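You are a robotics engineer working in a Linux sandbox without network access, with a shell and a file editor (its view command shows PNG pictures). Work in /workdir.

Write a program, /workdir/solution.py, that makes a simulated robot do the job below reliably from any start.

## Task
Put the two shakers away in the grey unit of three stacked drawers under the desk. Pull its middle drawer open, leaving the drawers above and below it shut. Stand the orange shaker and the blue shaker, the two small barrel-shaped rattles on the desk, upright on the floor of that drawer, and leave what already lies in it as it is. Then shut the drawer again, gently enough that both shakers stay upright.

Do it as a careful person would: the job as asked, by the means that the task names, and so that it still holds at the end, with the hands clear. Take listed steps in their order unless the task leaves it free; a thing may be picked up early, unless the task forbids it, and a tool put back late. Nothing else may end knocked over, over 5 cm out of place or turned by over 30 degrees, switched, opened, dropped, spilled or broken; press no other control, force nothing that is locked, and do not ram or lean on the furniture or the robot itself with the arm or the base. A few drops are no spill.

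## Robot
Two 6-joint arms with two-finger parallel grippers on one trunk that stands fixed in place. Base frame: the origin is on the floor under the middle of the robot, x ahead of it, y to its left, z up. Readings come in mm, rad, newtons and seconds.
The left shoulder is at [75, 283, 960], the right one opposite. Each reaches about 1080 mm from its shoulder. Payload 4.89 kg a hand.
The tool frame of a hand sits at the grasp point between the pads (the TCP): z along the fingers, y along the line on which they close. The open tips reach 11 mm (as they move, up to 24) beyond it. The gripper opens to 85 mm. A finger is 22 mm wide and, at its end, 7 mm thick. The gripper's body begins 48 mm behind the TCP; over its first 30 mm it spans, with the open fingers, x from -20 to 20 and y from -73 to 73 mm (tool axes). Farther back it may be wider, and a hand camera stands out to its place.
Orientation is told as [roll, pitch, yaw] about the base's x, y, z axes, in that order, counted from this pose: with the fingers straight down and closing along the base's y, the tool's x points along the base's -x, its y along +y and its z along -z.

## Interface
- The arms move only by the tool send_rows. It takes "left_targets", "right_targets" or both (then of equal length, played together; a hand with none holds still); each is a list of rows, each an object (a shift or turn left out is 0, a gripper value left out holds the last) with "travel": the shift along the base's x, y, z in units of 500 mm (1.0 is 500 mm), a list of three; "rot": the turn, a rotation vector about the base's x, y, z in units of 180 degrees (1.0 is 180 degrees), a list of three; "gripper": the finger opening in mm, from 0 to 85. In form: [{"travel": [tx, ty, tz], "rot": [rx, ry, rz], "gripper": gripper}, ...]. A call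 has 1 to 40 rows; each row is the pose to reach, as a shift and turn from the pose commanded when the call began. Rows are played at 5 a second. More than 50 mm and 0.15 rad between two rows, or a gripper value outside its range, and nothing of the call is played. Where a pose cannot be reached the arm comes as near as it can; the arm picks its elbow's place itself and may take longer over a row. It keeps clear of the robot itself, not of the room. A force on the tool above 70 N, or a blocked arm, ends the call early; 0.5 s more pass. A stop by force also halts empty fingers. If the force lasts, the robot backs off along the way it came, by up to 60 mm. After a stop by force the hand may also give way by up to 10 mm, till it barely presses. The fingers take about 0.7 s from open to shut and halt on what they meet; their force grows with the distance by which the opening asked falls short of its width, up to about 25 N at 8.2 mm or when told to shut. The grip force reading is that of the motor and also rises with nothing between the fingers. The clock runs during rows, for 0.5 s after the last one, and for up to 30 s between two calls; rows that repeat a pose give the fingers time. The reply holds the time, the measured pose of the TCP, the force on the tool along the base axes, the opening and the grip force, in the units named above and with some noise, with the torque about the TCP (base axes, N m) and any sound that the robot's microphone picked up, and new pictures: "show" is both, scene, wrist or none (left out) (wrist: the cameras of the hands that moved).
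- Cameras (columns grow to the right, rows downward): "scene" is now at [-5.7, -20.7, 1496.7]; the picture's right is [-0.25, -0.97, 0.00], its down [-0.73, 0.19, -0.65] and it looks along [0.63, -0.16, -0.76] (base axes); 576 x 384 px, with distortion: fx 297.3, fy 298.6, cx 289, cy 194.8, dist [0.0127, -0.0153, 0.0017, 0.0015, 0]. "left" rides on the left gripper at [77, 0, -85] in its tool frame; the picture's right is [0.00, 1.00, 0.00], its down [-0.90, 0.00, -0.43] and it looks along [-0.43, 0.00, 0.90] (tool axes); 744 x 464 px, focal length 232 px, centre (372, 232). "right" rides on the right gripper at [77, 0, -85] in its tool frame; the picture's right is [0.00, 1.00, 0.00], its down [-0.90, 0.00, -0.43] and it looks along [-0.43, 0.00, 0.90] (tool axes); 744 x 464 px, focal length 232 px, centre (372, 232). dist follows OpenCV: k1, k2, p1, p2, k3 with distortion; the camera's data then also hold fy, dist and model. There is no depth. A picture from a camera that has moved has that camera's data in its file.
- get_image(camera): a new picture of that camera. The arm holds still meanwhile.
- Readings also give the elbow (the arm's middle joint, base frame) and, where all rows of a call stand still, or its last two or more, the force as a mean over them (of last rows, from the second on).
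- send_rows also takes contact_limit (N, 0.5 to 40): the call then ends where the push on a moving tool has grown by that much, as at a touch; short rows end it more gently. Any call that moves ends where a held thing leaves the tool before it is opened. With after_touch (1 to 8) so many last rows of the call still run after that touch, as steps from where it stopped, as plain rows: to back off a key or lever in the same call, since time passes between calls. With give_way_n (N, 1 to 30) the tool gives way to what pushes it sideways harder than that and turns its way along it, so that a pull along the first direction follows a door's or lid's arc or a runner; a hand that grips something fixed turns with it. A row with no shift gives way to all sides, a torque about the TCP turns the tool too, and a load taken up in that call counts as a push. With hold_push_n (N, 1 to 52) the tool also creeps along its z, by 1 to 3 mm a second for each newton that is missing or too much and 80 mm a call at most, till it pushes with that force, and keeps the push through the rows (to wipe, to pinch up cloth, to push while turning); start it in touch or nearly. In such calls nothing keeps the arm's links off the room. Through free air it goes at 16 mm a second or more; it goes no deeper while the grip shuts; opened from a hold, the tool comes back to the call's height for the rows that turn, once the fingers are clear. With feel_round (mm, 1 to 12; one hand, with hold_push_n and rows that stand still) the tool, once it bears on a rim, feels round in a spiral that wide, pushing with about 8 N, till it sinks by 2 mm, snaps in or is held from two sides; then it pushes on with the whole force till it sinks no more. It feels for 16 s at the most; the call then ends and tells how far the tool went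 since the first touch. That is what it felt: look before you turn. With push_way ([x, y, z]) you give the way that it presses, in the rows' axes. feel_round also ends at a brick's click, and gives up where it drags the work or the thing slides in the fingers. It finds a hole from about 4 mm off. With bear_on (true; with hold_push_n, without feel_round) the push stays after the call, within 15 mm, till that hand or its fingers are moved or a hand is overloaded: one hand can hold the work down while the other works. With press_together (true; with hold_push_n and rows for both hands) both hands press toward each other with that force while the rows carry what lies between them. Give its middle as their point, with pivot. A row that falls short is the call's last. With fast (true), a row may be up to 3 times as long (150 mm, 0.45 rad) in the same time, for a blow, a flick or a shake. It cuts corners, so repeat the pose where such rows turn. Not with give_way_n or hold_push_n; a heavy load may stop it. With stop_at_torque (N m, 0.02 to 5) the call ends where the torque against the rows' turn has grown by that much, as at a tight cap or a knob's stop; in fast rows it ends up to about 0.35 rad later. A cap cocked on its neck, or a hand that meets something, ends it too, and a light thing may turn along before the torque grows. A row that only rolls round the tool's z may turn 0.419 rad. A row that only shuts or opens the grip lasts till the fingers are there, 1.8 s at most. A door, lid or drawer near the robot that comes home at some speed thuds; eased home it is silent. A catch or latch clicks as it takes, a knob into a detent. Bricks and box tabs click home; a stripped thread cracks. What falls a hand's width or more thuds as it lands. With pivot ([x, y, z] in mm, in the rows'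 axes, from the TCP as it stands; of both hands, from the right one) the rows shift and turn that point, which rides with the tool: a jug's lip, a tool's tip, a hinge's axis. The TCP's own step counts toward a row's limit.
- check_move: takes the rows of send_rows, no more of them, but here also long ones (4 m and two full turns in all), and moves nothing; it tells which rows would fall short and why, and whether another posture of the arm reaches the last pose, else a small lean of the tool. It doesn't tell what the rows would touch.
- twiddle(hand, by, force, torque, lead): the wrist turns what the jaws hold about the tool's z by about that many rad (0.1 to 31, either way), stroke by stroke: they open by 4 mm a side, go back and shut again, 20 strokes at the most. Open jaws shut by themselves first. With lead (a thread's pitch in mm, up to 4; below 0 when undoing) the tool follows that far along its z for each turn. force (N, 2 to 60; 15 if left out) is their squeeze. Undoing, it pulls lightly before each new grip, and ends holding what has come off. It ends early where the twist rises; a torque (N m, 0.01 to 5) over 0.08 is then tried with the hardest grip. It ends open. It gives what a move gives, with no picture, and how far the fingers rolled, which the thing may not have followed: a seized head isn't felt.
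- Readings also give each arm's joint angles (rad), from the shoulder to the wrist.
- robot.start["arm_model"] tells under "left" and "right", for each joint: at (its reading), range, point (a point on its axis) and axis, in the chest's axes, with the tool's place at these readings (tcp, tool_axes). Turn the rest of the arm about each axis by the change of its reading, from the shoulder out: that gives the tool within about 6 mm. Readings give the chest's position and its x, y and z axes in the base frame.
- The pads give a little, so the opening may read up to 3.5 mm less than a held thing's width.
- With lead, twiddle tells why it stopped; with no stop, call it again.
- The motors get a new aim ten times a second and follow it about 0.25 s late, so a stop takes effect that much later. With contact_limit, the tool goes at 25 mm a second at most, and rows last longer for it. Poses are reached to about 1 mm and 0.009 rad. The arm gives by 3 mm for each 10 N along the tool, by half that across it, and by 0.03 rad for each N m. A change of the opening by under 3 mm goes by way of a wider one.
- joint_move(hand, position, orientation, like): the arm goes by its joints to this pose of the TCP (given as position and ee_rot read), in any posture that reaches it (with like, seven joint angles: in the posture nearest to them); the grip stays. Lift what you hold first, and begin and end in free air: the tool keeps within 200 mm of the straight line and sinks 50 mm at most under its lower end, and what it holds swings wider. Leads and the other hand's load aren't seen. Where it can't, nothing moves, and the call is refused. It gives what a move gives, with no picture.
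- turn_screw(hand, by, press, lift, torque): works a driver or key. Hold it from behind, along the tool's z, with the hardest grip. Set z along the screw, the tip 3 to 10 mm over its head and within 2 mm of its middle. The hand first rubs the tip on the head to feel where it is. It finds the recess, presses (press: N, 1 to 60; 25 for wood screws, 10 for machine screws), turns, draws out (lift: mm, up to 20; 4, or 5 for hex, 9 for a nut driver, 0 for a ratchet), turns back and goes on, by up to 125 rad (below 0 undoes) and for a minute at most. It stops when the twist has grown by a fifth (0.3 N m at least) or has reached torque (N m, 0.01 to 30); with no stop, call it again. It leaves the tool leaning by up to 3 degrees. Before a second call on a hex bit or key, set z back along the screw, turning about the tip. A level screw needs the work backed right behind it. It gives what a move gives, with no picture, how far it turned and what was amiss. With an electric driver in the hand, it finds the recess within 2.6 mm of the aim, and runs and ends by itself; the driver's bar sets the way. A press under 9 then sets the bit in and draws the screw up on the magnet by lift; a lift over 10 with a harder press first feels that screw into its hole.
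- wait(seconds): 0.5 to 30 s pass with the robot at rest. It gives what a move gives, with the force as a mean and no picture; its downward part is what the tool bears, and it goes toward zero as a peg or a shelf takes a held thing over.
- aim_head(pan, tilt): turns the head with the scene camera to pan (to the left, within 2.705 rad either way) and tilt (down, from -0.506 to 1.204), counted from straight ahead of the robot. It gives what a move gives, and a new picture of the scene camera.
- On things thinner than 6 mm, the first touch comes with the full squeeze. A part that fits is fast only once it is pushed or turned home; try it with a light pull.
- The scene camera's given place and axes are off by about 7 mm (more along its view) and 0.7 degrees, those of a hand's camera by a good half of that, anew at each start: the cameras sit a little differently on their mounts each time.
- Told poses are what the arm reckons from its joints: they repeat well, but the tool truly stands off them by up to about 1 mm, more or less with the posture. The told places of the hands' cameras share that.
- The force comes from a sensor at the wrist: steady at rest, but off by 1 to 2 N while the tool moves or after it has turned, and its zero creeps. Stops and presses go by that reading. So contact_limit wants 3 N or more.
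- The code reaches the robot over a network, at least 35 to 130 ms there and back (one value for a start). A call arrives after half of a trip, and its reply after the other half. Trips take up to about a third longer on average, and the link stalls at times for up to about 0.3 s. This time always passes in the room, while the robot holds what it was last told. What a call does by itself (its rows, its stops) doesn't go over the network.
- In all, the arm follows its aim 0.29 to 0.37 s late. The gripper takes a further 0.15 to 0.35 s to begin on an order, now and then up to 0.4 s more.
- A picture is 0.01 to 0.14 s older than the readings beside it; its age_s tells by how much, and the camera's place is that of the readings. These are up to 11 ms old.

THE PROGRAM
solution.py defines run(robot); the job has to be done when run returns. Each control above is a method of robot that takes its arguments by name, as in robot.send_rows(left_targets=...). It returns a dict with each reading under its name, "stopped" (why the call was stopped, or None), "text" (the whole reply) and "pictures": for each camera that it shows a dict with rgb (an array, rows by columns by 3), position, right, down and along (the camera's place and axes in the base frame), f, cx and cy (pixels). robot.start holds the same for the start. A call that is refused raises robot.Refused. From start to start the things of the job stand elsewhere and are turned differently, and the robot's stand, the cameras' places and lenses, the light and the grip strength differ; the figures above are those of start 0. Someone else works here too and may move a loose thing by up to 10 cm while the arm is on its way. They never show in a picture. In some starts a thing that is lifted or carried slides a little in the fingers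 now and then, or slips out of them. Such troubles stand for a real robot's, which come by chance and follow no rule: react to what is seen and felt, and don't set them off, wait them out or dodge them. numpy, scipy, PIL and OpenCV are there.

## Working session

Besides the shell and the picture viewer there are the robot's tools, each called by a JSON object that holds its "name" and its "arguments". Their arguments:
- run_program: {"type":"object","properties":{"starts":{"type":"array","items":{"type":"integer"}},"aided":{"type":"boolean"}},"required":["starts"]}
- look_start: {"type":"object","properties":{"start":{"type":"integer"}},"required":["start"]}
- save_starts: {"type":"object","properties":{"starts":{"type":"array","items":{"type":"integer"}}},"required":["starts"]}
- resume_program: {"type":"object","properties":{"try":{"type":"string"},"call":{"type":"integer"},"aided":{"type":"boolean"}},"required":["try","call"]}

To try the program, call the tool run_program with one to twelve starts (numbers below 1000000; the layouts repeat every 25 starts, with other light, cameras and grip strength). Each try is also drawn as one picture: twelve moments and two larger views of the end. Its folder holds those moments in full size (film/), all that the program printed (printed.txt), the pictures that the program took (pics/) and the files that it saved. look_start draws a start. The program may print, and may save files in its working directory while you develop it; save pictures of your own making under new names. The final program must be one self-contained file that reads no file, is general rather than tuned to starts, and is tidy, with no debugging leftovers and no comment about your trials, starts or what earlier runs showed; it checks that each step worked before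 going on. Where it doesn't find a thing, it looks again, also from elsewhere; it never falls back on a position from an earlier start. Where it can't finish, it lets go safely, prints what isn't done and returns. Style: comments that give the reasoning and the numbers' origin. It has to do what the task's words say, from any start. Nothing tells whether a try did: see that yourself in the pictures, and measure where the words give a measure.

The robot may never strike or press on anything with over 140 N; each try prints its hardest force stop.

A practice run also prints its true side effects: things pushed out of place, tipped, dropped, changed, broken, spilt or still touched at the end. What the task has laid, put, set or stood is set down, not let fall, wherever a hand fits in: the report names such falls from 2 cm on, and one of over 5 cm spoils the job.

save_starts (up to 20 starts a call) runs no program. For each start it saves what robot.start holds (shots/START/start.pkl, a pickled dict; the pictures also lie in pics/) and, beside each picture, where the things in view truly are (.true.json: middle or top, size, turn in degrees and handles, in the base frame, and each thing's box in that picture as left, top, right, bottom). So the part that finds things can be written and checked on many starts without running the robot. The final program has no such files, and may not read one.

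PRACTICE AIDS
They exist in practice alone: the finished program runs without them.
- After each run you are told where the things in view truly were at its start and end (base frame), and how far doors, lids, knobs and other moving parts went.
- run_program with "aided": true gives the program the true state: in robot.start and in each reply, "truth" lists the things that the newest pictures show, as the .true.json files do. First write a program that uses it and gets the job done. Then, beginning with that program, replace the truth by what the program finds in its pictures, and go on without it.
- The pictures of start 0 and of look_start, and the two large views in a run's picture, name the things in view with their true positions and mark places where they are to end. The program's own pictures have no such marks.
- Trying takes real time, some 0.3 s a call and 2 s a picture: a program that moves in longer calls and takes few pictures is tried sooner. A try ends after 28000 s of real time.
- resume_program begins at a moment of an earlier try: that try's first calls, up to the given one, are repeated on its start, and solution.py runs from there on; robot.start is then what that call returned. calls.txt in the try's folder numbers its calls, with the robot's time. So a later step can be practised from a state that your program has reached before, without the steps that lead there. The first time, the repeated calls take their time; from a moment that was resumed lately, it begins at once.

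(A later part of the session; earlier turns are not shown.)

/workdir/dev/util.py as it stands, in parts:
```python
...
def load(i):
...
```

View /workdir/view/a.png

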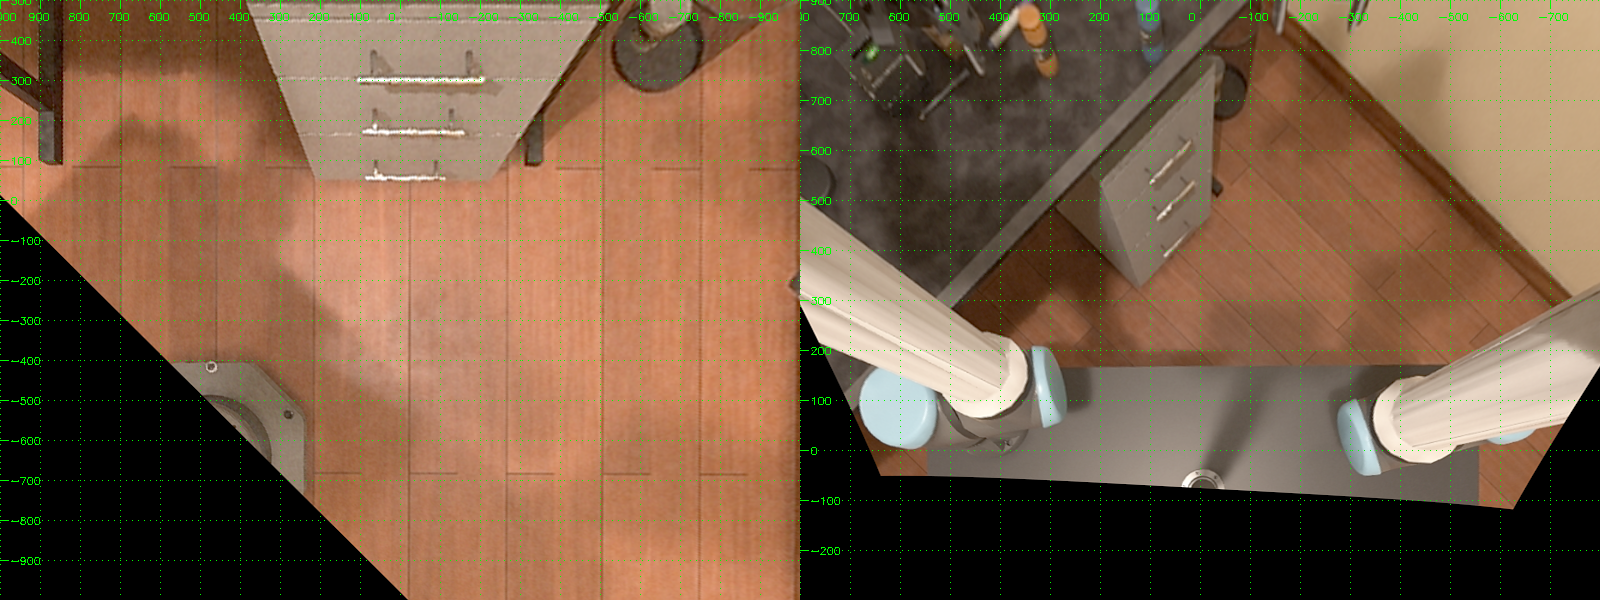

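```bash
cd /workdir/dev; cat > kin.py <<'E'
import numpy as np
from scipy.spatial.transform import Rotation as Rot
UP=np.array([0,0,1.])
LO=np.array([-2.967,-1.658,0.035,-1.152,-2.967,-3.054]);HI=np.array([2.967,1.955,2.862,4.765,2.967,3.054])
def ik(s,p,R,branch=1):
    M=np.array([1,s,1.])
    p=np.asarray(p,float)*M-[60,420,960];zt=R[...,2]*M;xt=R[...,0]*M
    p,zt,xt=np.broadcast_arrays(p,zt,xt)
    W=p-242*zt
    rho=np.hypot(W[...,0],W[...,1])
    q1=-np.arctan2(W[...,1],W[...,0])-np.arcsin(np.minimum(1,134/rho))
    z0=np.zeros_like(q1)
    er=np.stack([np.cos(q1),-np.sin(q1),z0],-1);et=np.stack([np.sin(q1),np.cos(q1),z0],-1)
    c6=-(zt*et).sum(-1);q6=branch*np.arccos(np.clip(c6,-1,1))
    m=-(zt+et*c6[...,None])/(np.sin(q6)[...,None]+1e-9);n=np.cross(et,m)
    phi=np.arctan2(-n[...,2],(n*er).sum(-1))
    q7=np.arctan2((np.cross(zt,n)*xt).sum(-1),-(n*xt).sum(-1))
    W1=W-100*n;r=(W1*er).sum(-1);h=W1[...,2]
    c4=(r*r+h*h-425**2-392**2)/(2*425*392)
    q4=np.arccos(np.clip(c4,-1,1))
    q2=np.arctan2(r,h)-np.arctan2(392*np.sin(q4),425+392*np.cos(q4))
    q5=(q2+q4-phi+1.33)%(2*np.pi)-1.33
    return np.stack([q1,q2,q4,q5,q6,q7],-1)
def frames(s,q):
    q=np.asarray(q,float);q1,q2,q4,q5,q6,q7=[q[...,i,None] for i in range(6)]
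    X,Y=np.array([1.,0,0]),np.array([0,1.,0])
    er=np.cos(q1)*X-np.sin(q1)*Y;et=np.sin(q1)*X+np.cos(q1)*Y
    B=np.array([60,420,960.])+0*er
    E=B+425*(np.sin(q2)*er+np.cos(q2)*UP)
    F=E+392*(np.sin(q2+q4)*er+np.cos(q2+q4)*UP)
    phi=q2+q4-q5;n=np.cos(phi)*er-np.sin(phi)*UP
    W1=F-134*et;W=W1+100*n
    zt=-et*np.cos(q6)-np.cross(n,et)*np.sin(q6)
    xt=-n*np.cos(q7)+np.cross(zt,n)*np.sin(q7)
    M=np.array([1,s,1.])
    B,E,F,W1,W,et,n,zt,xt=[v*M for v in (B,E,F,W1,W,et,n,zt,xt)]
    return B,E,F,W1,W,et,n,zt,xt
def fk(s,q):
    B,E,F,W1,W,et,n,zt,xt=frames(s,q)
    return W+242*zt,np.stack([xt,np.cross(zt,xt),zt],-1)
def balls(s,q):
    B,E,F,W1,W,et,n,zt,xt=frames(s,q)
    yt=np.cross(zt,xt);T=W+242*zt
    caps=[(B-138*et,E-138*et,52,8),(E-27*et,E-147*et,57,3),(E-7*et,F-7*et,40,10),(F+13*et,W1,42,4),(W1-10*n,W+10*n,42,3),(W-20*zt,W+160*zt,42,5),
          (T-70*zt-52*yt,T-70*zt+52*yt,23,4),(T-95*zt+77*xt,T-110*zt+60*xt,33,2)]
    P=[];r=[]
    for a,b,rad,k in caps:
        for t in np.linspace(0,1,k): P.append(a+(b-a)*t);r.append(rad)
    return np.stack(P,-2),np.array(r,float)
def boxd(P,lo,hi):
    d=np.maximum(np.array(lo)-P,P-np.array(hi))
    return np.linalg.norm(np.maximum(d,0),axis=-1)+np.minimum(d.max(-1),0)
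def clear(s,q,R,o):
    P,r=balls(s,q);L=(P-o)@R
    d=np.minimum(boxd(L,[-30,-380,710],[850,2000,752]),boxd(L,[35,-212,0],[600,212,605]))
    d=np.minimum(d,boxd(L,[-6,-88,505],[35,88,522]))
    d=np.minimum(d,L[...,1]+1000)
    b=np.minimum(boxd(P,[-110,-550,740],[172,550,800]),np.where(P[...,2]<800,np.hypot(P[...,0],P[...,1])-110,999))
    b[...,:3]=999
    return (d-r).min(-1),(b-r).min(-1)
E
cat > s1.py <<'E'
from util import *
from kin import *
np.set_printoptions(precision=2,suppress=True,linewidth=200)
s=load(0)
for h,sg in (('left',1),('right',-1)):
    m=s['arm_model'][h];q=np.delete(m['at'],2);p,R=fk(sg,q);print(p,m['tcp'],R.T-np.array(m['tool_axes']),ik(sg,p,R)-q)
seen=set()
for i in range(25):
    s=load(i);R,o=s['R'],s['o'];key=tuple(np.round(-o@R/50)[:2])
    if key in seen: continue
    seen.add(key);print(i,np.round(-o@R))
    u,v=R[:,0],R[:,1]
    for sg in (1,-1):
      for br in (1,-1):
        res=[]
        for t in range(25,95,5):
          for psi in range(-50,51,10):
            for flip in (1,-1):
              for dv in (-35,0,35):
                tt=np.radians(t);z=np.sin(tt)*u-np.cos(tt)*UP;y=flip*(np.cos(tt)*u+np.sin(tt)*UP)
                z=z*np.cos(np.radians(psi))+v*np.sin(np.radians(psi))
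                T=np.array([np.cross(y,z),y,z]).T
                P=o+[0,0,368]+dv*v-8*z-np.linspace(0,380,8)[:,None]*u
                q=ik(sg,P,T,br)
                mg=np.minimum(q-LO,HI-q).min(0);c,b=clear(sg,q,R,o)
                sc=min(mg[1]/0.1,mg[2]/0.35,mg[3]/.2,mg[5]/.2,abs(np.sin(q[:,4])).min()/.4,c.min()/25,b.min()/30)
                res.append((round(sc,2),t,psi,flip,dv,round(mg[1],2),round(mg[2],2),round(c.min()),round(b.min())))
        res.sort(reverse=True)
        print('  ',sg,br,sum(r[0]>0.5 for r in res),[tuple(map(float,r)) for r in res[:2]])
E
python3 s1.py
```

```text
[ 718.14  356.54 1014.22] [718.1, 356.5, 54.1] [[ 0.  0. -0.]
 [ 0. -0.  0.]
 [ 0.  0.  0.]] [ 0.  0. -0. -0.  0.  0.]
[ 573.32 -281.34 1033.99] [573.3, -281.4, 74.0] [[ 0. -0.  0.]
 [-0. -0.  0.]
 [-0.  0.  0.]] [-0.  0. -0. -0.  0. -0.]
0 [-574.  511.    0.]
   1 1 1 [(0.67, 40.0, -10.0, 1.0, 35.0, 0.16, 0.74, 22.0, 20.0), (0.44, 35.0, 0.0, 1.0, 35.0, 0.2, 0.64, 11.0, 26.0)]
   1 -1 0 [(-0.79, 70.0, -50.0, 1.0, 35.0, 0.08, 0.61, -16.0, -24.0), (-0.79, 70.0, -50.0, -1.0, 35.0, 0.08, 0.61, -16.0, -24.0)]
   -1 1 52 [(0.86, 40.0, 10.0, 1.0, 35.0, 0.11, 0.76, 22.0, 60.0), (0.86, 40.0, 10.0, 1.0, 0.0, 0.1, 0.72, 22.0, 59.0)]
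   -1 -1 218 [(1.92, 65.0, -10.0, 1.0, 35.0, 0.21, 0.76, 48.0, 76.0), (1.92, 65.0, -10.0, -1.0, 35.0, 0.21, 0.76, 48.0, 76.0)]
1 [-574.  410.    0.]
   1 1 27 [(1.14, 55.0, 0.0, 1.0, 35.0, 0.13, 0.85, 34.0, 34.0), (1.14, 50.0, 10.0, 1.0, 35.0, 0.21, 0.74, 29.0, 35.0)]
   1 -1 0 [(-0.37, 70.0, -40.0, 1.0, 35.0, 0.11, 0.71, -7.0, -11.0), (-0.37, 70.0, -40.0, -1.0, 35.0, 0.11, 0.71, -7.0, -11.0)]
   -1 1 52 [(0.86, 40.0, 10.0, 1.0, 0.0, 0.11, 0.81, 22.0, 56.0), (0.86, 40.0, 10.0, 1.0, -35.0, 0.12, 0.79, 22.0, 60.0)]
   -1 -1 270 [(1.95, 70.0, -10.0, 1.0, -35.0, 0.2, 0.81, 56.0, 71.0), (1.95, 70.0, -10.0, -1.0, -35.0, 0.2, 0.81, 56.0, 71.0)]
4 [-674.  -40.    0.]
   1 1 2 [(0.52, 35.0, -10.0, 1.0, 35.0, 0.12, 1.0, 13.0, 16.0), (0.52, 35.0, -10.0, -1.0, 35.0, 0.12, 1.0, 13.0, 16.0)]
   1 -1 113 [(1.87, 65.0, -30.0, 1.0, 35.0, 0.21, 0.92, 47.0, 57.0), (1.64, 60.0, -30.0, 1.0, 35.0, 0.25, 0.89, 41.0, 68.0)]
   -1 1 0 [(0.21, 30.0, 10.0, 1.0, -35.0, 0.25, 1.07, 5.0, 10.0), (0.21, 30.0, 10.0, -1.0, -35.0, 0.25, 1.07, 5.0, 10.0)]
   -1 -1 53 [(1.33, 60.0, 40.0, 1.0, -35.0, 0.29, 1.0, 38.0, 40.0), (1.31, 65.0, 50.0, 1.0, -35.0, 0.2, 1.01, 35.0, 39.0)]
5 [-724.  -90.    0.]
   1 1 36 [(0.86, 40.0, 10.0, 1.0, 35.0, 0.17, 1.04, 22.0, 35.0), (0.86, 40.0, 10.0, -1.0, 35.0, 0.17, 1.04, 22.0, 35.0)]
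   1 -1 223 [(2.05, 70.0, -30.0, -1.0, -35.0, 0.22, 1.0, 53.0, 61.0), (1.99, 70.0, -30.0, 1.0, -35.0, 0.22, 1.0, 50.0, 61.0)]
   -1 1 0 [(0.46, 35.0, 20.0, 1.0, 0.0, 0.11, 0.79, 11.0, 18.0), (0.46, 35.0, 20.0, 1.0, -35.0, 0.14, 0.89, 11.0, 30.0)]
   -1 -1 88 [(1.61, 70.0, 50.0, 1.0, -35.0, 0.16, 0.83, 41.0, 66.0), (1.51, 60.0, 40.0, 1.0, -35.0, 0.23, 0.86, 38.0, 51.0)]
6 [-574.  460.    0.]
   1 1 12 [(0.97, 45.0, -10.0, 1.0, 35.0, 0.16, 0.91, 24.0, 37.0), (0.95, 45.0, 0.0, 1.0, 35.0, 0.19, 0.77, 24.0, 35.0)]
   1 -1 0 [(-0.64, 85.0, -50.0, 1.0, 35.0, 0.09, 0.82, -10.0, -19.0), (-0.64, 85.0, -50.0, -1.0, 35.0, 0.09, 0.82, -10.0, -19.0)]
   -1 1 54 [(0.86, 40.0, 10.0, 1.0, 35.0, 0.12, 0.81, 22.0, 57.0), (0.86, 40.0, 10.0, 1.0, 0.0, 0.12, 0.78, 22.0, 60.0)]
   -1 -1 248 [(1.96, 70.0, -10.0, 1.0, 35.0, 0.2, 0.82, 56.0, 69.0), (1.96, 70.0, -10.0, -1.0, 35.0, 0.2, 0.82, 56.0, 69.0)]
9 [-624.  460.    0.]
   1 1 22 [(0.97, 45.0, -10.0, 1.0, 35.0, 0.15, 0.95, 24.0, 40.0), (0.95, 45.0, 0.0, 1.0, 35.0, 0.17, 0.86, 24.0, 44.0)]
   1 -1 0 [(-0.01, 65.0, -40.0, 1.0, 35.0, 0.14, 0.72, 0.0, 2.0), (-0.01, 65.0, -40.0, -1.0, 35.0, 0.14, 0.72, 0.0, 2.0)]
   -1 1 6 [(0.57, 35.0, 0.0, 1.0, 35.0, 0.06, 0.55, 14.0, 36.0), (0.57, 35.0, 0.0, -1.0, 35.0, 0.06, 0.55, 14.0, 36.0)]
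   -1 -1 44 [(1.0, 65.0, -10.0, 1.0, 35.0, 0.1, 0.47, 48.0, 43.0), (1.0, 65.0, -10.0, -1.0, 35.0, 0.1, 0.47, 48.0, 43.0)]
11 [-624.  510.    0.]
   1 1 6 [(0.86, 40.0, -10.0, 1.0, 35.0, 0.14, 0.8, 22.0, 28.0), (0.77, 40.0, 0.0, 1.0, 35.0, 0.14, 0.67, 21.0, 23.0)]
   1 -1 0 [(-0.19, 70.0, -50.0, 1.0, 35.0, 0.14, 0.76, -5.0, -1.0), (-0.19, 70.0, -50.0, -1.0, 35.0, 0.14, 0.76, -5.0, -1.0)]
   -1 1 0 [(0.46, 35.0, 0.0, 1.0, 35.0, 0.05, 0.5, 14.0, 37.0), (0.46, 35.0, 0.0, -1.0, 35.0, 0.05, 0.5, 14.0, 37.0)]
   -1 -1 12 [(0.77, 65.0, -10.0, 1.0, 35.0, 0.08, 0.41, 48.0, 43.0), (0.77, 65.0, -10.0, -1.0, 35.0, 0.08, 0.41, 48.0, 43.0)]
18 [-624.  410.    0.]
   1 1 44 [(1.14, 50.0, 10.0, 1.0, 35.0, 0.18, 0.85, 29.0, 48.0), (1.14, 50.0, -10.0, 1.0, 35.0, 0.12, 1.05, 29.0, 43.0)]
   1 -1 0 [(0.28, 75.0, -40.0, 1.0, 35.0, 0.16, 0.89, 9.0, 8.0), (0.28, 75.0, -40.0, -1.0, 35.0, 0.16, 0.89, 9.0, 8.0)]
   -1 1 10 [(0.57, 35.0, 0.0, 1.0, 35.0, 0.07, 0.58, 14.0, 34.0), (0.57, 35.0, 0.0, 1.0, 0.0, 0.07, 0.56, 14.0, 35.0)]
   -1 -1 72 [(1.1, 65.0, 0.0, 1.0, 35.0, 0.11, 0.49, 48.0, 45.0), (1.1, 65.0, 0.0, -1.0, 35.0, 0.11, 0.49, 48.0, 45.0)]
```

```bash
cd /workdir/dev; cat > lib0.py <<'E'
SIDE={'left':1,'right':-1}
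R0=np.diag([-1.,1,-1])
class Bot:
    def __init__(s,robot):
        s.r=robot;s.last=dict(robot.start)
    def take(s,rep,tag=''):
        s.last.update(rep)
        return rep
    def show(s,h,tag=''):
        l=s.last
        print(tag,'t',l['t'],'stop',l['stopped'],h,l[h+'_position'],'F',l[h+'_contact_force'],'T',l[h+'_torque'],'w',l[h+'_width'],'g',l[h+'_grasp_force'],'q',l[h+'_joint angles'],'fkerr',np.round(fk(SIDE[h],s.q(h))[0]-s.pose(h)[0],1))
    def pose(s,h):
        return np.array(s.last[h+'_position'],float),Rot.from_euler('xyz',s.last[h+'_ee_rot']).as_matrix()@R0
    def q(s,h): return np.delete(np.array(s.last[h+'_joint angles'],float),2)
    def rows(s,h,P,Rs,grip=None,**kw):
        for i in range(0,len(P),40):
            p0,r0=s.pose(h)
            rows=[]
            for p,r in zip(P[i:i+40],Rs[i:i+40]):
                row={'travel':((p-p0)/500).tolist(),'rot':(Rot.from_matrix(r@r0.T).as_rotvec()/np.pi).tolist()}
                if grip is not None: row['gripper']=float(grip)
                rows.append(row)
            rep=s.take(s.r.send_rows(**{h+'_targets':rows},**kw))
            if rep['stopped']: print('STOP',rep['text'][-600:]);break
        return rep
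    def line(s,h,p,R=None,step=40,grip=None,hold=0,**kw):
        p0,r0=s.pose(h);R=r0 if R is None else R
        w=Rot.from_matrix(R@r0.T).as_rotvec()
        n=int(max(1,np.ceil(np.linalg.norm(p-p0)/step),np.ceil(np.linalg.norm(w)/0.12)))
        t=np.r_[np.arange(1,n+1)/n,np.ones(hold)]
        return s.rows(h,p0+t[:,None]*(p-p0),Rot.from_rotvec(t[:,None]*w).as_matrix()@r0,grip,**kw)
    def grip(s,h,w,**kw):
        return s.take(s.r.send_rows(**{h+'_targets':[{'gripper':float(w)}]},**kw))
    def jline(s,h,q,grip=None,**kw):
        q0=s.q(h);t=np.linspace(0,1,400)[:,None];P,Rs=fk(SIDE[h],q0+t*(q-q0))
        c=np.r_[0,np.cumsum(np.maximum(np.linalg.norm(np.diff(P,axis=0),axis=1)/42,Rot.from_matrix(Rs[1:]@Rs[:-1].transpose(0,2,1)).magnitude()/0.125))]
        n=int(np.ceil(c[-1]));i=np.minimum(np.searchsorted(c,np.arange(1,n+1)*c[-1]/n),399)
        return s.rows(h,P[i],Rs[i],grip,**kw)
    def pic(s,c):
        rep=s.r.get_image(camera=c);return rep
def tool(z,y):
    z=z/np.linalg.norm(z);y=y-z*(y@z);y/=np.linalg.norm(y)
    return np.array([np.cross(y,z),y,z]).T
def truthframe(rep):
    tr=rep['truth']
    if isinstance(tr,dict): tr=tr.get('things',tr)
    d=[t for t in tr if 'drawer' in t['name']][0]
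    a=np.array(d['axis']);a/=np.linalg.norm(a);h=np.array(d['handles'][0])-a*d['now'];u=-a
    return np.array([u,np.cross(UP,u),UP]).T,np.array([h[0],h[1],0.])
E
cat > e1.py <<'E'
def run(robot):
    b=Bot(robot);print(type(robot.start['truth']),str(robot.start['truth'])[:600])
    R,o=truthframe(robot.start);u,v=R[:,0],R[:,1];h='right';sg=-1
    L=lambda *a:o+R@np.array(a,float)
    def go(p,T,**kw):
        q=ik(sg,p,T);q0=b.q(h);qs=q0+np.linspace(0,1,40)[:,None]*(q-q0);c,d=clear(sg,qs,R,o)
        print('go',np.round(q,2),c.min().round(),d.min().round())
        assert c.min()>5 and d.min()>5 and (q>LO).all() and (q<HI).all()
        rep=b.jline(h,q,**kw);b.show(h);return rep
    def tilt(t): t=np.radians(t);return np.sin(t)*u-np.cos(t)*UP
    go(L(-280,0,950),tool(tilt(0),v))
    r=b.pic(h);print(r.keys(),r['text'])
    go(L(-250,0,600),tool(tilt(15),v),show='both')
    go(L(-150,0,450),tool(tilt(35),v),show='wrist')
    T=tool(tilt(40),u+UP);z=T[:,2]
    H=L(0,0,368)
    go(H-120*z,T,show='wrist',grip=32)
    b.line(h,H-50*z,T,show='wrist');b.show(h)
    b.line(h,H-8*z,T,contact_limit=6,show='both');b.show(h)
    b.grip(h,0,show='wrist');b.show(h,'grip')
    for d in (5,5,10,20,40,100,100,80):
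        r=b.line(h,b.pose(h)[0]-d*u,step=15,hold=2);b.show(h,'pull');print(r['text'][-200:])
    b.grip(h,32,show='both');b.show(h)
    b.line(h,b.pose(h)[0]-60*z,show='wrist');b.show(h)
    b.line(h,b.pose(h)[0]+150*UP,grip=85);b.show(h)
    go(L(-250,0,620),tool(tilt(0),v),show='both')
    go(L(-200,0,520),tool(tilt(-15),v),show='wrist')
    go(L(-250,0,800),tool(tilt(-15),v),show='wrist')
E
cat kin.py lib0.py e1.py > ../solution.py
```

```text
(no output)
```

{"name": "run_program", "arguments": {"starts": [1], "aided": true}}

```text
start 1: the program ran to its end; ended at 40 s after 22 calls; force stops 0; side effects: none; picture: runs/004_start1/film.png
truly, at the start (base frame, mm): middle drawer unit drawer middle [847.0, 268.0, 349.0], slid to 0.0 (shut 0.0, open 405.0); shaker middle [691.0, 350.0, 795.0], turned -80.0 degrees; shaker middle [805.0, 177.0, 795.0], turned 157.0 degrees; marker middle [784.0, 429.0, 757.0], turned -41.0 degrees; drive middle [762.0, 536.0, 808.0], turned -45.0 degrees; pen middle [639.0, 575.0, 754.0], turned -48.0 degrees; charger switch middle [863.0, 420.0, 780.0], turned to -12.0 degrees (shut -12.0, open 12.0); copy button middle [681.0, 627.0, 805.0], slid to -0.0 (shut 0.0, open 2.0); drive middle [792.0, 566.0, 808.0], turned -45.0 degrees
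truly, at the end (base frame, mm): middle drawer unit drawer middle [594.0, 15.0, 349.0], slid to 358.2 (shut 0.0, open 405.0); shaker middle [691.0, 350.0, 795.0], turned -80.0 degrees; middle drawer unit drawer inside top [638.0, 58.0, 312.0], turned -45.0 degrees; shaker middle [805.0, 177.0, 795.0], turned 157.0 degrees; marker middle [784.0, 429.0, 757.0], turned -41.0 degrees; drive middle [762.0, 536.0, 808.0], turned -45.0 degrees; pen middle [639.0, 575.0, 754.0], turned -48.0 degrees; charger switch middle [863.0, 420.0, 780.0], turned to -12.0 degrees (shut -12.0, open 12.0); copy button middle [681.0, 627.0, 805.0], slid to -0.0 (shut 0.0, open 2.0); drive middle [792.0, 566.0, 808.0], turned -45.0 degrees
truly, parts that move: middle drawer unit drawer slides from 0 (shut) to 405 (open) mm: 0 at the start, 0 to 358.2 on the way, 358.2 at the end; charger switch turns from -12 (shut) to 12 (open) degrees: -12 at the start, -12 to -12 on the way, -12 at the end; copy button slides from 0 (shut) to 2 (open) mm: -0 at the start, -0 to -0 on the way, -0 at the end; top drawer unit drawer slides from 0 (shut) to 405 (open) mm: 0 at the start, 0 to 0 on the way, 0 at the end; bottom drawer unit drawer slides from 0 (shut) to 405 (open) mm: 0 at the start, 0 to 0 on the way, 0 at the end
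 a turn about the tool's z of: [1.745, -4.363]
chest position: [-0.0, -0.1, 959.9]
chest axes: [[1.0, 0.0, 0.0], [0.0, 1.0, 0.0], [0.0, 0.0, 1.0]]
head pan, tilt: [0.136, 0.984]
pull t 24.1 stop None right [565.7, -13.5, 373.6] F [0.6, 2.6, -0.3] T [0.07, -0.09, -0.13] w 11.6 g 24.7 q [0.37, 1.737, 0.0, 1.463, 3.85, 1.312, 1.244] fkerr [-0.9 -0.5 -1. ]
9.8]
right joints allow a turn about the tool's z of: [1.745, -4.189]
chest position: [-0.0, -0.1, 959.9]
chest axes: [[1.0, 0.0, 0.0], [0.0, 1.0, 0.0], [0.0, 0.0, 1.0]]
head pan, tilt: [0.136, 0.984]
pull t 26.6 stop None right [495.0, -84.3, 373.7] F [1.6, 2.7, 0.0] T [-0.02, 0.09, 0.19] w 11.6 g 25.0 q [0.264, 1.777, 0.0, 1.686, 4.089, 1.248, 1.155] fkerr [ 0.1  0.2 -0. ]
3.0]
right joints allow a turn about the tool's z of: [1.745, -4.189]
chest position: [-0.0, -0.1, 959.9]
chest axes: [[1.0, 0.0, 0.0], [0.0, 1.0, 0.0], [0.0, 0.0, 1.0]]
head pan, tilt: [0.136, 0.984]
pull t 28.9 stop None right [438.2, -141.0, 373.8] F [1.7, 3.6, 0.4] T [0.02, 0.09, 0.07] w 11.6 g 24.8 q [0.127, 1.857, 0.0, 1.829, 4.271, 1.169, 1.035] fkerr [ 0.6 -0.1  0.4]
39.7]
right joints allow a turn about the tool's z of: [1.92, -4.014]
chest position: [-0.0, -0.1, 959.9]
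chest axes: [[1.0, 0.0, 0.0], [0.0, 1.0, 0.0], [0.0, 0.0, 1.0]]
head pan, tilt: [0.136, 0.984]
 t 30.2 stop None right [438.2, -141.5, 373.5] F [0.1, 0.2, -0.3] T [0.01, 0.0, 0.0] w 32.5 g 0.0 q [0.126, 1.859, 0.0, 1.829, 4.271, 1.168, 1.033] fkerr [-0.4  0.  -0. ]
 t 31.3 stop None right [411.0, -169.1, 419.8] F [0.5, 0.0, -0.5] T [0.03, 0.03, 0.0] w 32.5 g 0.1 q [0.031, 1.822, 0.0, 2.016, 4.386, 1.119, 0.946] fkerr [ 0.4 -0.2  0.1]
 t 32.8 stop None right [410.5, -168.7, 569.3] F [0.0, -0.6, -0.5] T [0.1, -0.03, 0.03] w 84.7 g 0.0 q [0.035, 1.494, 0.0, 2.386, 4.431, 1.122, 0.949] fkerr [ 0.2  0.1 -0. ]
go [ 0.43  0.89  1.9   2.78  1.57 -0.35] 178.0 13.0
 t 36.4 stop None right [519.5, -61.2, 620.0] F [0.8, -2.9, 2.1] T [0.46, 0.23, 0.0] w 84.7 g 0.1 q [0.429, 0.885, 0.0, 1.892, 2.773, 1.569, -0.351] fkerr [ 0.9 -0.4  0.5]
go [ 0.49  1.18  1.45  2.38  1.65 -0.29] 56.0 177.0
 t 37.7 stop None right [554.4, -26.0, 520.1] F [0.4, -2.9, 2.0] T [0.51, 0.13, -0.08] w 84.7 g 0.1 q [0.489, 1.183, 0.0, 1.449, 2.379, 1.646, -0.291] fkerr [-0.5 -0.  -0.2]
go [ 0.47  0.59  1.69  2.03  1.65 -0.31] 56.0 177.0
 t 40.0 stop None right [519.3, -60.3, 799.6] F [0.5, -2.9, 1.2] T [0.48, 0.18, -0.1] w 84.7 g 0.0 q [0.468, 0.59, 0.0, 1.689, 2.035, 1.653, -0.304] fkerr [0.6 0.6 0.4]
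```

```bash
cd /workdir; ls runs/004_start1 runs/004_start1/pics; grep -E "^(go| t|grip|pull)" runs/004_start1/printed.txt | cut -c1-190 | head -24; head -c 2200 runs/004_start1/printed.txt; cat runs/004_start1/calls.txt | cut -c1-150 | head -8
```

```text
runs/004_start1:
calls.txt
film
film.png
pics
printed.txt
solution.py

runs/004_start1/pics:
000_left.json
000_left.png
000_right.json
000_right.png
000_scene.json
000_scene.png
002_right.json
002_right.png
003_right.json
003_right.png
003_scene.json
003_scene.png
004_right.json
004_right.png
005_right.json
005_right.png
007_right.json
007_right.png
008_right.json
008_right.png
008_scene.json
008_scene.png
009_right.json
009_right.png
020_right.json
020_right.png
020_scene.json
020_scene.png
021_right.json
021_right.png
023_right.json
023_right.png
023_scene.json
023_scene.png
024_right.json
024_right.png
025_right.json
025_right.png
go [ 0.41  0.21  1.84  2.06  1.57 -0.37] 333.0 285.0
 t 2.1 stop None right [497.7, -81.9, 950.2] F [1.3, -2.5, 2.6] T [0.4, 0.21, 0.04] w 85.3 g 0.2 q [0.414, 0.213, 0.0, 1.845, 2.061, 1.574, -0.372] fkerr [ 0.3 -0.1 -0. ]
go [ 0.39  0.98  2.03  3.25  1.47 -0.38] 170.0 162.0
 t 4.7 stop None right [519.1, -61.6, 599.4] F [0.7, -2.3, 3.3] T [0.26, 0.18, 0.12] w 85.3 g 0.0 q [0.387, 0.977, 0.0, 2.028, 3.245, 1.468, -0.386] fkerr [-0.5  0.  -0. ]
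go [ 0.41  1.51  1.58  3.67  1.36 -0.32] 149.0 119.0
 t 6.4 stop None right [589.8, 9.5, 450.8] F [0.8, -2.5, 3.8] T [0.12, 0.27, 0.23] w 85.3 g 0.1 q [0.407, 1.506, 0.0, 1.583, 3.662, 1.356, -0.319] fkerr [0.  1.  0.8]
go [0.44 1.56 1.38 3.6  1.35 1.3 ] 57.0 111.0
 t 9.7 stop None right [641.6, 62.7, 459.5] F [0.3, 1.4, -0.6] T [-0.14, -0.1, -0.06] w 32.5 g 0.0 q [0.445, 1.555, 0.0, 1.374, 3.597, 1.36, 1.307] fkerr [ 0.3 -0.6  0.2]
 t 10.8 stop None right [673.3, 92.6, 406.9] F [0.4, 1.5, 0.3] T [-0.21, -0.04, -0.05] w 32.5 g 0.1 q [0.464, 1.714, 0.0, 1.086, 3.473, 1.365, 1.326] fkerr [ 0.2 -0.4  0.2]
 t 13.2 stop None right [692.1, 112.9, 374.1] F [0.5, -0.2, -0.2] T [0.03, 0.05, 0.03] w 32.5 g 0.0 q [0.482, 1.831, 0.0, 0.864, 3.365, 1.381, 1.333] fkerr [-1.2 -0.1 -1.2]
grip t 14.5 stop None right [691.6, 112.2, 373.1] F [-1.8, -1.6, -0.4] T [-0.04, 0.01, 0.07] w 11.6 g 24.8 q [0.482, 1.829, 0.0, 0.866, 3.365, 1.382, 1.333] fkerr [-0.4  0.5  0.6]
pull t 15.8 stop None right [690.7, 111.4, 373.3] F [4.3, 6.0, -0.1] T [-0.09, 0.06, -0.08] w 11.6 g 25.0 q [0.48, 1.829, 0.0, 0.871, 3.37, 1.381, 1.333] fkerr [-0.2 -0.6 -0.4]
pull t 17.1 stop None right [687.9, 108.7, 373.4] F [6.4, 7.4, -0.4] T [-0.1, 0.07, -0.07] w 11.6 g 25.0 q [0.478, 1.826, 0.0, 0.888, 3.388, 1.379, 1.332] fkerr [-0.3 -0.7 -0.6]
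pull t 18.4 stop None right [679.5, 100.1, 373.5] F [1.4, 2.9, -0.2] T [-0.08, 0.15, 0.05] w 11.6 g 24.5 q [0.473, 1.81, 0.0, 0.941, 3.424, 1.375, 1.326] fkerr [-0.2  0.2  0. ]
pull t 19.9 stop None right [664.7, 85.3, 373.4] F [0.5, 2.2, 0.3] T [0.01, 0.19, 0.15] w 11.6 g 24.8 q [0.463, 1.787, 0.0, 1.026, 3.484, 1.37, 1.319] fkerr [0.5 0.5 0.9]
pull t 21.6 stop None right [636.6, 57.3, 373.3] F [1.6, 3.9, -0.2] T [-0.08, 0.05, -0.08] w 11.6 g 24.6 q [0.442, 1.759, 0.0, 1.169, 3.595, 1.356, 1.302] fkerr [-0.3  0.7  0.2]
pull t 24.1 stop None right [565.7, -13.5, 373.6] F [0.6, 2.6, -0.3] T [0.07, -0.09, -0.13] w 11.6 g 24.7 q [0.37, 1.737, 0.0, 1.463, 3.85, 1.312, 1.244] fkerr [-0.9 -0.5 -1. ]
pull t 26.6 stop None right [495.0, -84.3, 373.7] F [1.6, 2.7, 0.0] T [-0.02, 0.09, 0.19] w 11.6 g 25.0 q [0.264, 1.777, 0.0, 1.686, 4.089, 1.248, 1.155] fkerr [ 0.1  0.2 -0. ]
pull t 28.9 stop None right [438.2, -141.0, 373.8] F [1.7, 3.6, 0.4] T [0.02, 0.09, 0.07] w 11.6 g 24.8 q [0.127, 1.857, 0.0, 1.829, 4.271, 1.169, 1.035] fkerr [ 0.6 -0.1  0.4]
 t 30.2 stop None right [438.2, -141.5, 373.5] F [0.1, 0.2, -0.3] T [0.01, 0.0, 0.0] w 32.5 g 0.0 q [0.126, 1.859, 0.0, 1.829, 4.271, 1.168, 1.033] fkerr [-0.4  0.  -0. ]
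 t 31.3 stop None right [411.0, -169.1, 419.8] F [0.5, 0.0, -0.5] T [0.03, 0.03, 0.0] w 32.5 g 0.1 q [0.031, 1.822, 0.0, 2.016, 4.386, 1.119, 0.946] fkerr [ 0.4 -0.2  0.1]
 t 32.8 stop None right [410.5, -168.7, 569.3] F [0.0, -0.6, -0.5] T [0.1, -0.03, 0.03] w 84.7 g 0.0 q [0.035, 1.494, 0.0, 2.386, 4.431, 1.122, 0.949] fkerr [ 0.2  0.1 -0. ]
go [ 0.43  0.89  1.9   2.78  1.57 -0.35] 178.0 13.0
 t 36.4 stop None right [519.5, -61.2, 620.0] F [0.8, -2.9, 2.1] T [0.46, 0.23, 0.0] w 84.7 g 0.1 q [0.429, 0.885, 0.0, 1.892, 2.773, 1.569, -0.351] fkerr [ 0.9 -0.4  0.5]
<class 'list'> [{'name': 'middle drawer unit drawer', 'centre': [847.0, 268.0, 349.0], 'handles': [[696.0, 116.0, 368.0]], 'moves': 'slides', 'axis': [-0.71, -0.71, 0.0], 'now': 0.0, 'shut_open': [0.0, 405.0]}, {'name': 'shaker', 'centre': [691.0, 350.0, 795.0], 'size': [42.0, 42.0, 90.0], 'yaw': -80.0, 'tilt': 0, 'foot_top_z': [750.0, 840.0]}, {'name': 'shaker', 'centre': [805.0, 177.0, 795.0], 'size': [42.0, 42.0, 90.0], 'yaw': 157.0, 'tilt': 0, 'foot_top_z': [750.0, 840.0]}, {'name': 'marker', 'centre': [784.0, 429.0, 757.0], 'size': [133.0, 17.0, 15.0], 'yaw': -41.0, 'tilt': 11, 'foot_top_z': [748.0, 766
go [ 0.41  0.21  1.84  2.06  1.57 -0.37] 333.0 285.0
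 t 2.1 stop None right [497.7, -81.9, 950.2] F [1.3, -2.5, 2.6] T [0.4, 0.21, 0.04] w 85.3 g 0.2 q [0.414, 0.213, 0.0, 1.845, 2.061, 1.574, -0.372] fkerr [ 0.3 -0.1 -0. ]
dict_keys(['stopped', 'text', 'taken', 'truth', 'pictures']) taken
go [ 0.39  0.98  2.03  3.25  1.47 -0.38] 170.0 162.0
 t 4.7 stop None right [519.1, -61.6, 599.4] F [0.7, -2.3, 3.3] T [0.26, 0.18, 0.12] w 85.3 g 0.0 q [0.387, 0.977, 0.0, 2.028, 3.245, 1.468, -0.386] fkerr [-0.5  0.  -0. ]
go [ 0.41  1.51  1.58  3.67  1.36 -0.32] 149.0 119.0
 t 6.4 stop None right [589.8, 9.5, 450.8] F [0.8, -2.5, 3.8] T [0.12, 0.27, 0.23] w 85.3 g 0.1 q [0.407, 1.506, 0.0, 1.583, 3.662, 1.356, -0.319] fkerr [0.  1.  0.8]
go [0.44 1.56 1.38 3.6  1.35 1.3 ] 57.0 111.0
 t 9.7 stop None right [641.6, 62.7, 459.5] F [0.3, 1.4, -0.6] T [-0.14, -0.1, -0.06] w 32.5 g 0.0 q [0.445, 1.555, 0.0, 1.374, 3.597, 1.36, 1.307] fkerr [ 0.3 -0.6  0.2]
 t 10.8 stop None right [673.3, 92.6, 406.9] F [0.4, 1.5, 0.3] T [-0.21, -0.04, -0.05] w 32.5 g 0.1 q [0.464, 1.714, 0.0, 1.086, 3.473, 1.365, 1.326] fkerr [ 0.2 -0.4  0.2]
 t 13.2 stop None right [692.1, 112.9, 374.1] F [0.5, -0.2, -0.2] T [0.03, 0.05, 0.03] w 32.5 g 0.0 q [0.482, 1.831, 0.0, 0.864, 3.365, 1.381, 1.333] fkerr [-1.2 -0.1 -1.2]
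grip t 14.5 stop None right [691.6, 112.2, 373.1] F [-1.8, -1.6, -0.4] T [-0.04, 0.01, 0.07] w 11.6 g 24.8 q [0.482, 1.829, 0.0, 0.866, 3.365, 1.382, 1.333] fkerr [-0.4  0.5  0.6]
pull t 15.8 stop None right [690.7, 111.4, 373.3] F [4.3, 6.0, -0.1] T [-0.09, 0.06, -0.08] w 11.6 g 25.01 2.1 s send_rows
2 2.1 s get_image
3 4.7 s send_rows
4 6.4 s send_rows
5 9.7 s send_rows
6 10.8 s send_rows
7 13.2 s send_rows
8 14.5 s send_rows
```

View /workdir/runs/004_start1/film.png

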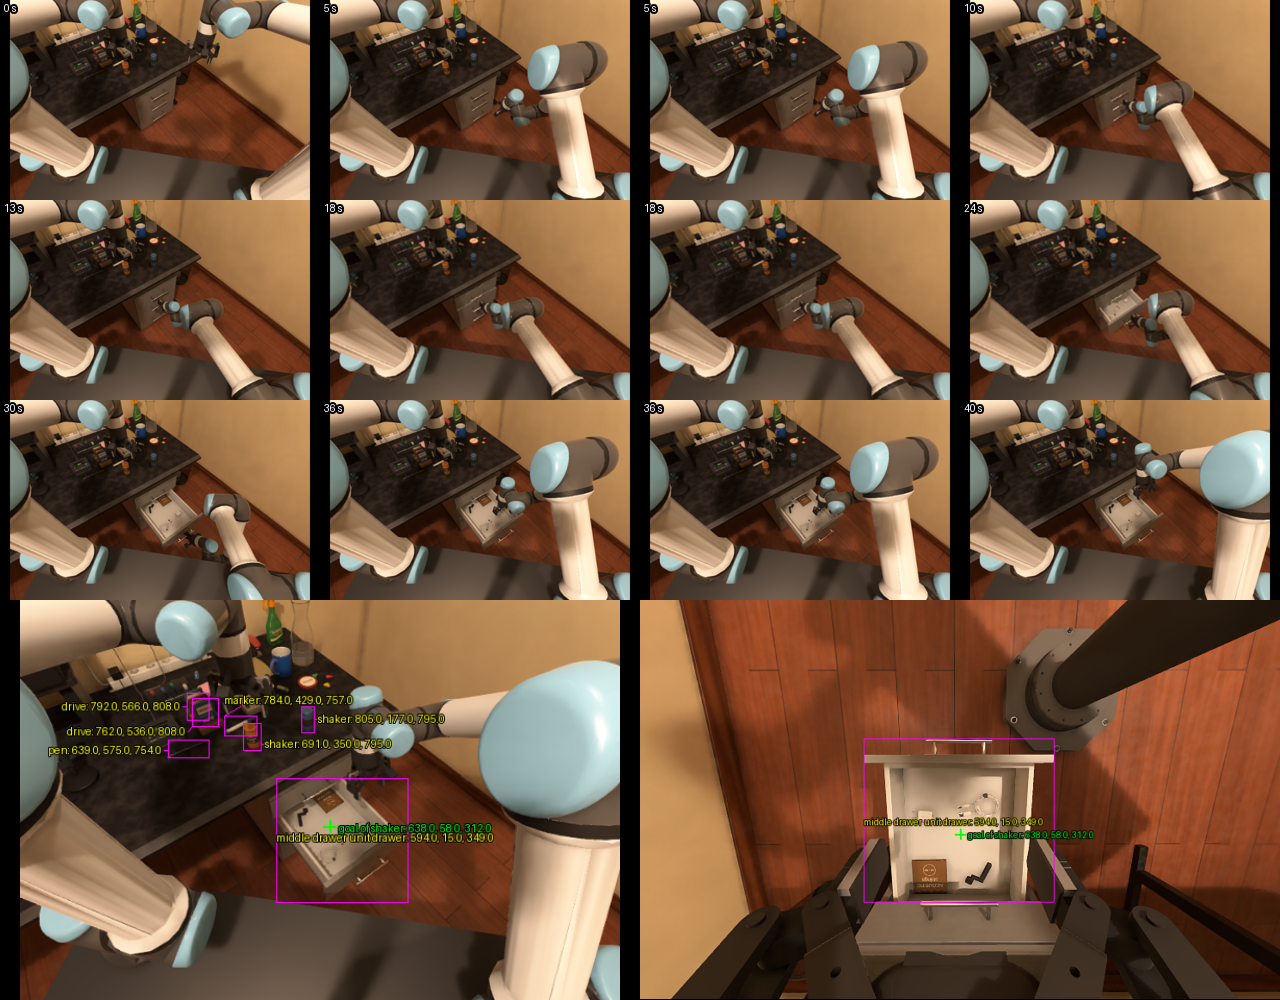

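```bash
cd /workdir; python3 - <<'E'
import cv2,numpy as np
d='runs/004_start1/pics/'
I=[cv2.imread(d+f'{k:03d}_right.png') for k in (2,3,4,5,8,23,24,25)]
cv2.imwrite('view/a.png',np.vstack([np.hstack(I[0:2]),np.hstack(I[2:4])]))
cv2.imwrite('view/b.png',np.vstack([np.hstack(I[4:6]),np.hstack(I[6:8])]))
E
```

```text
(no output)
```

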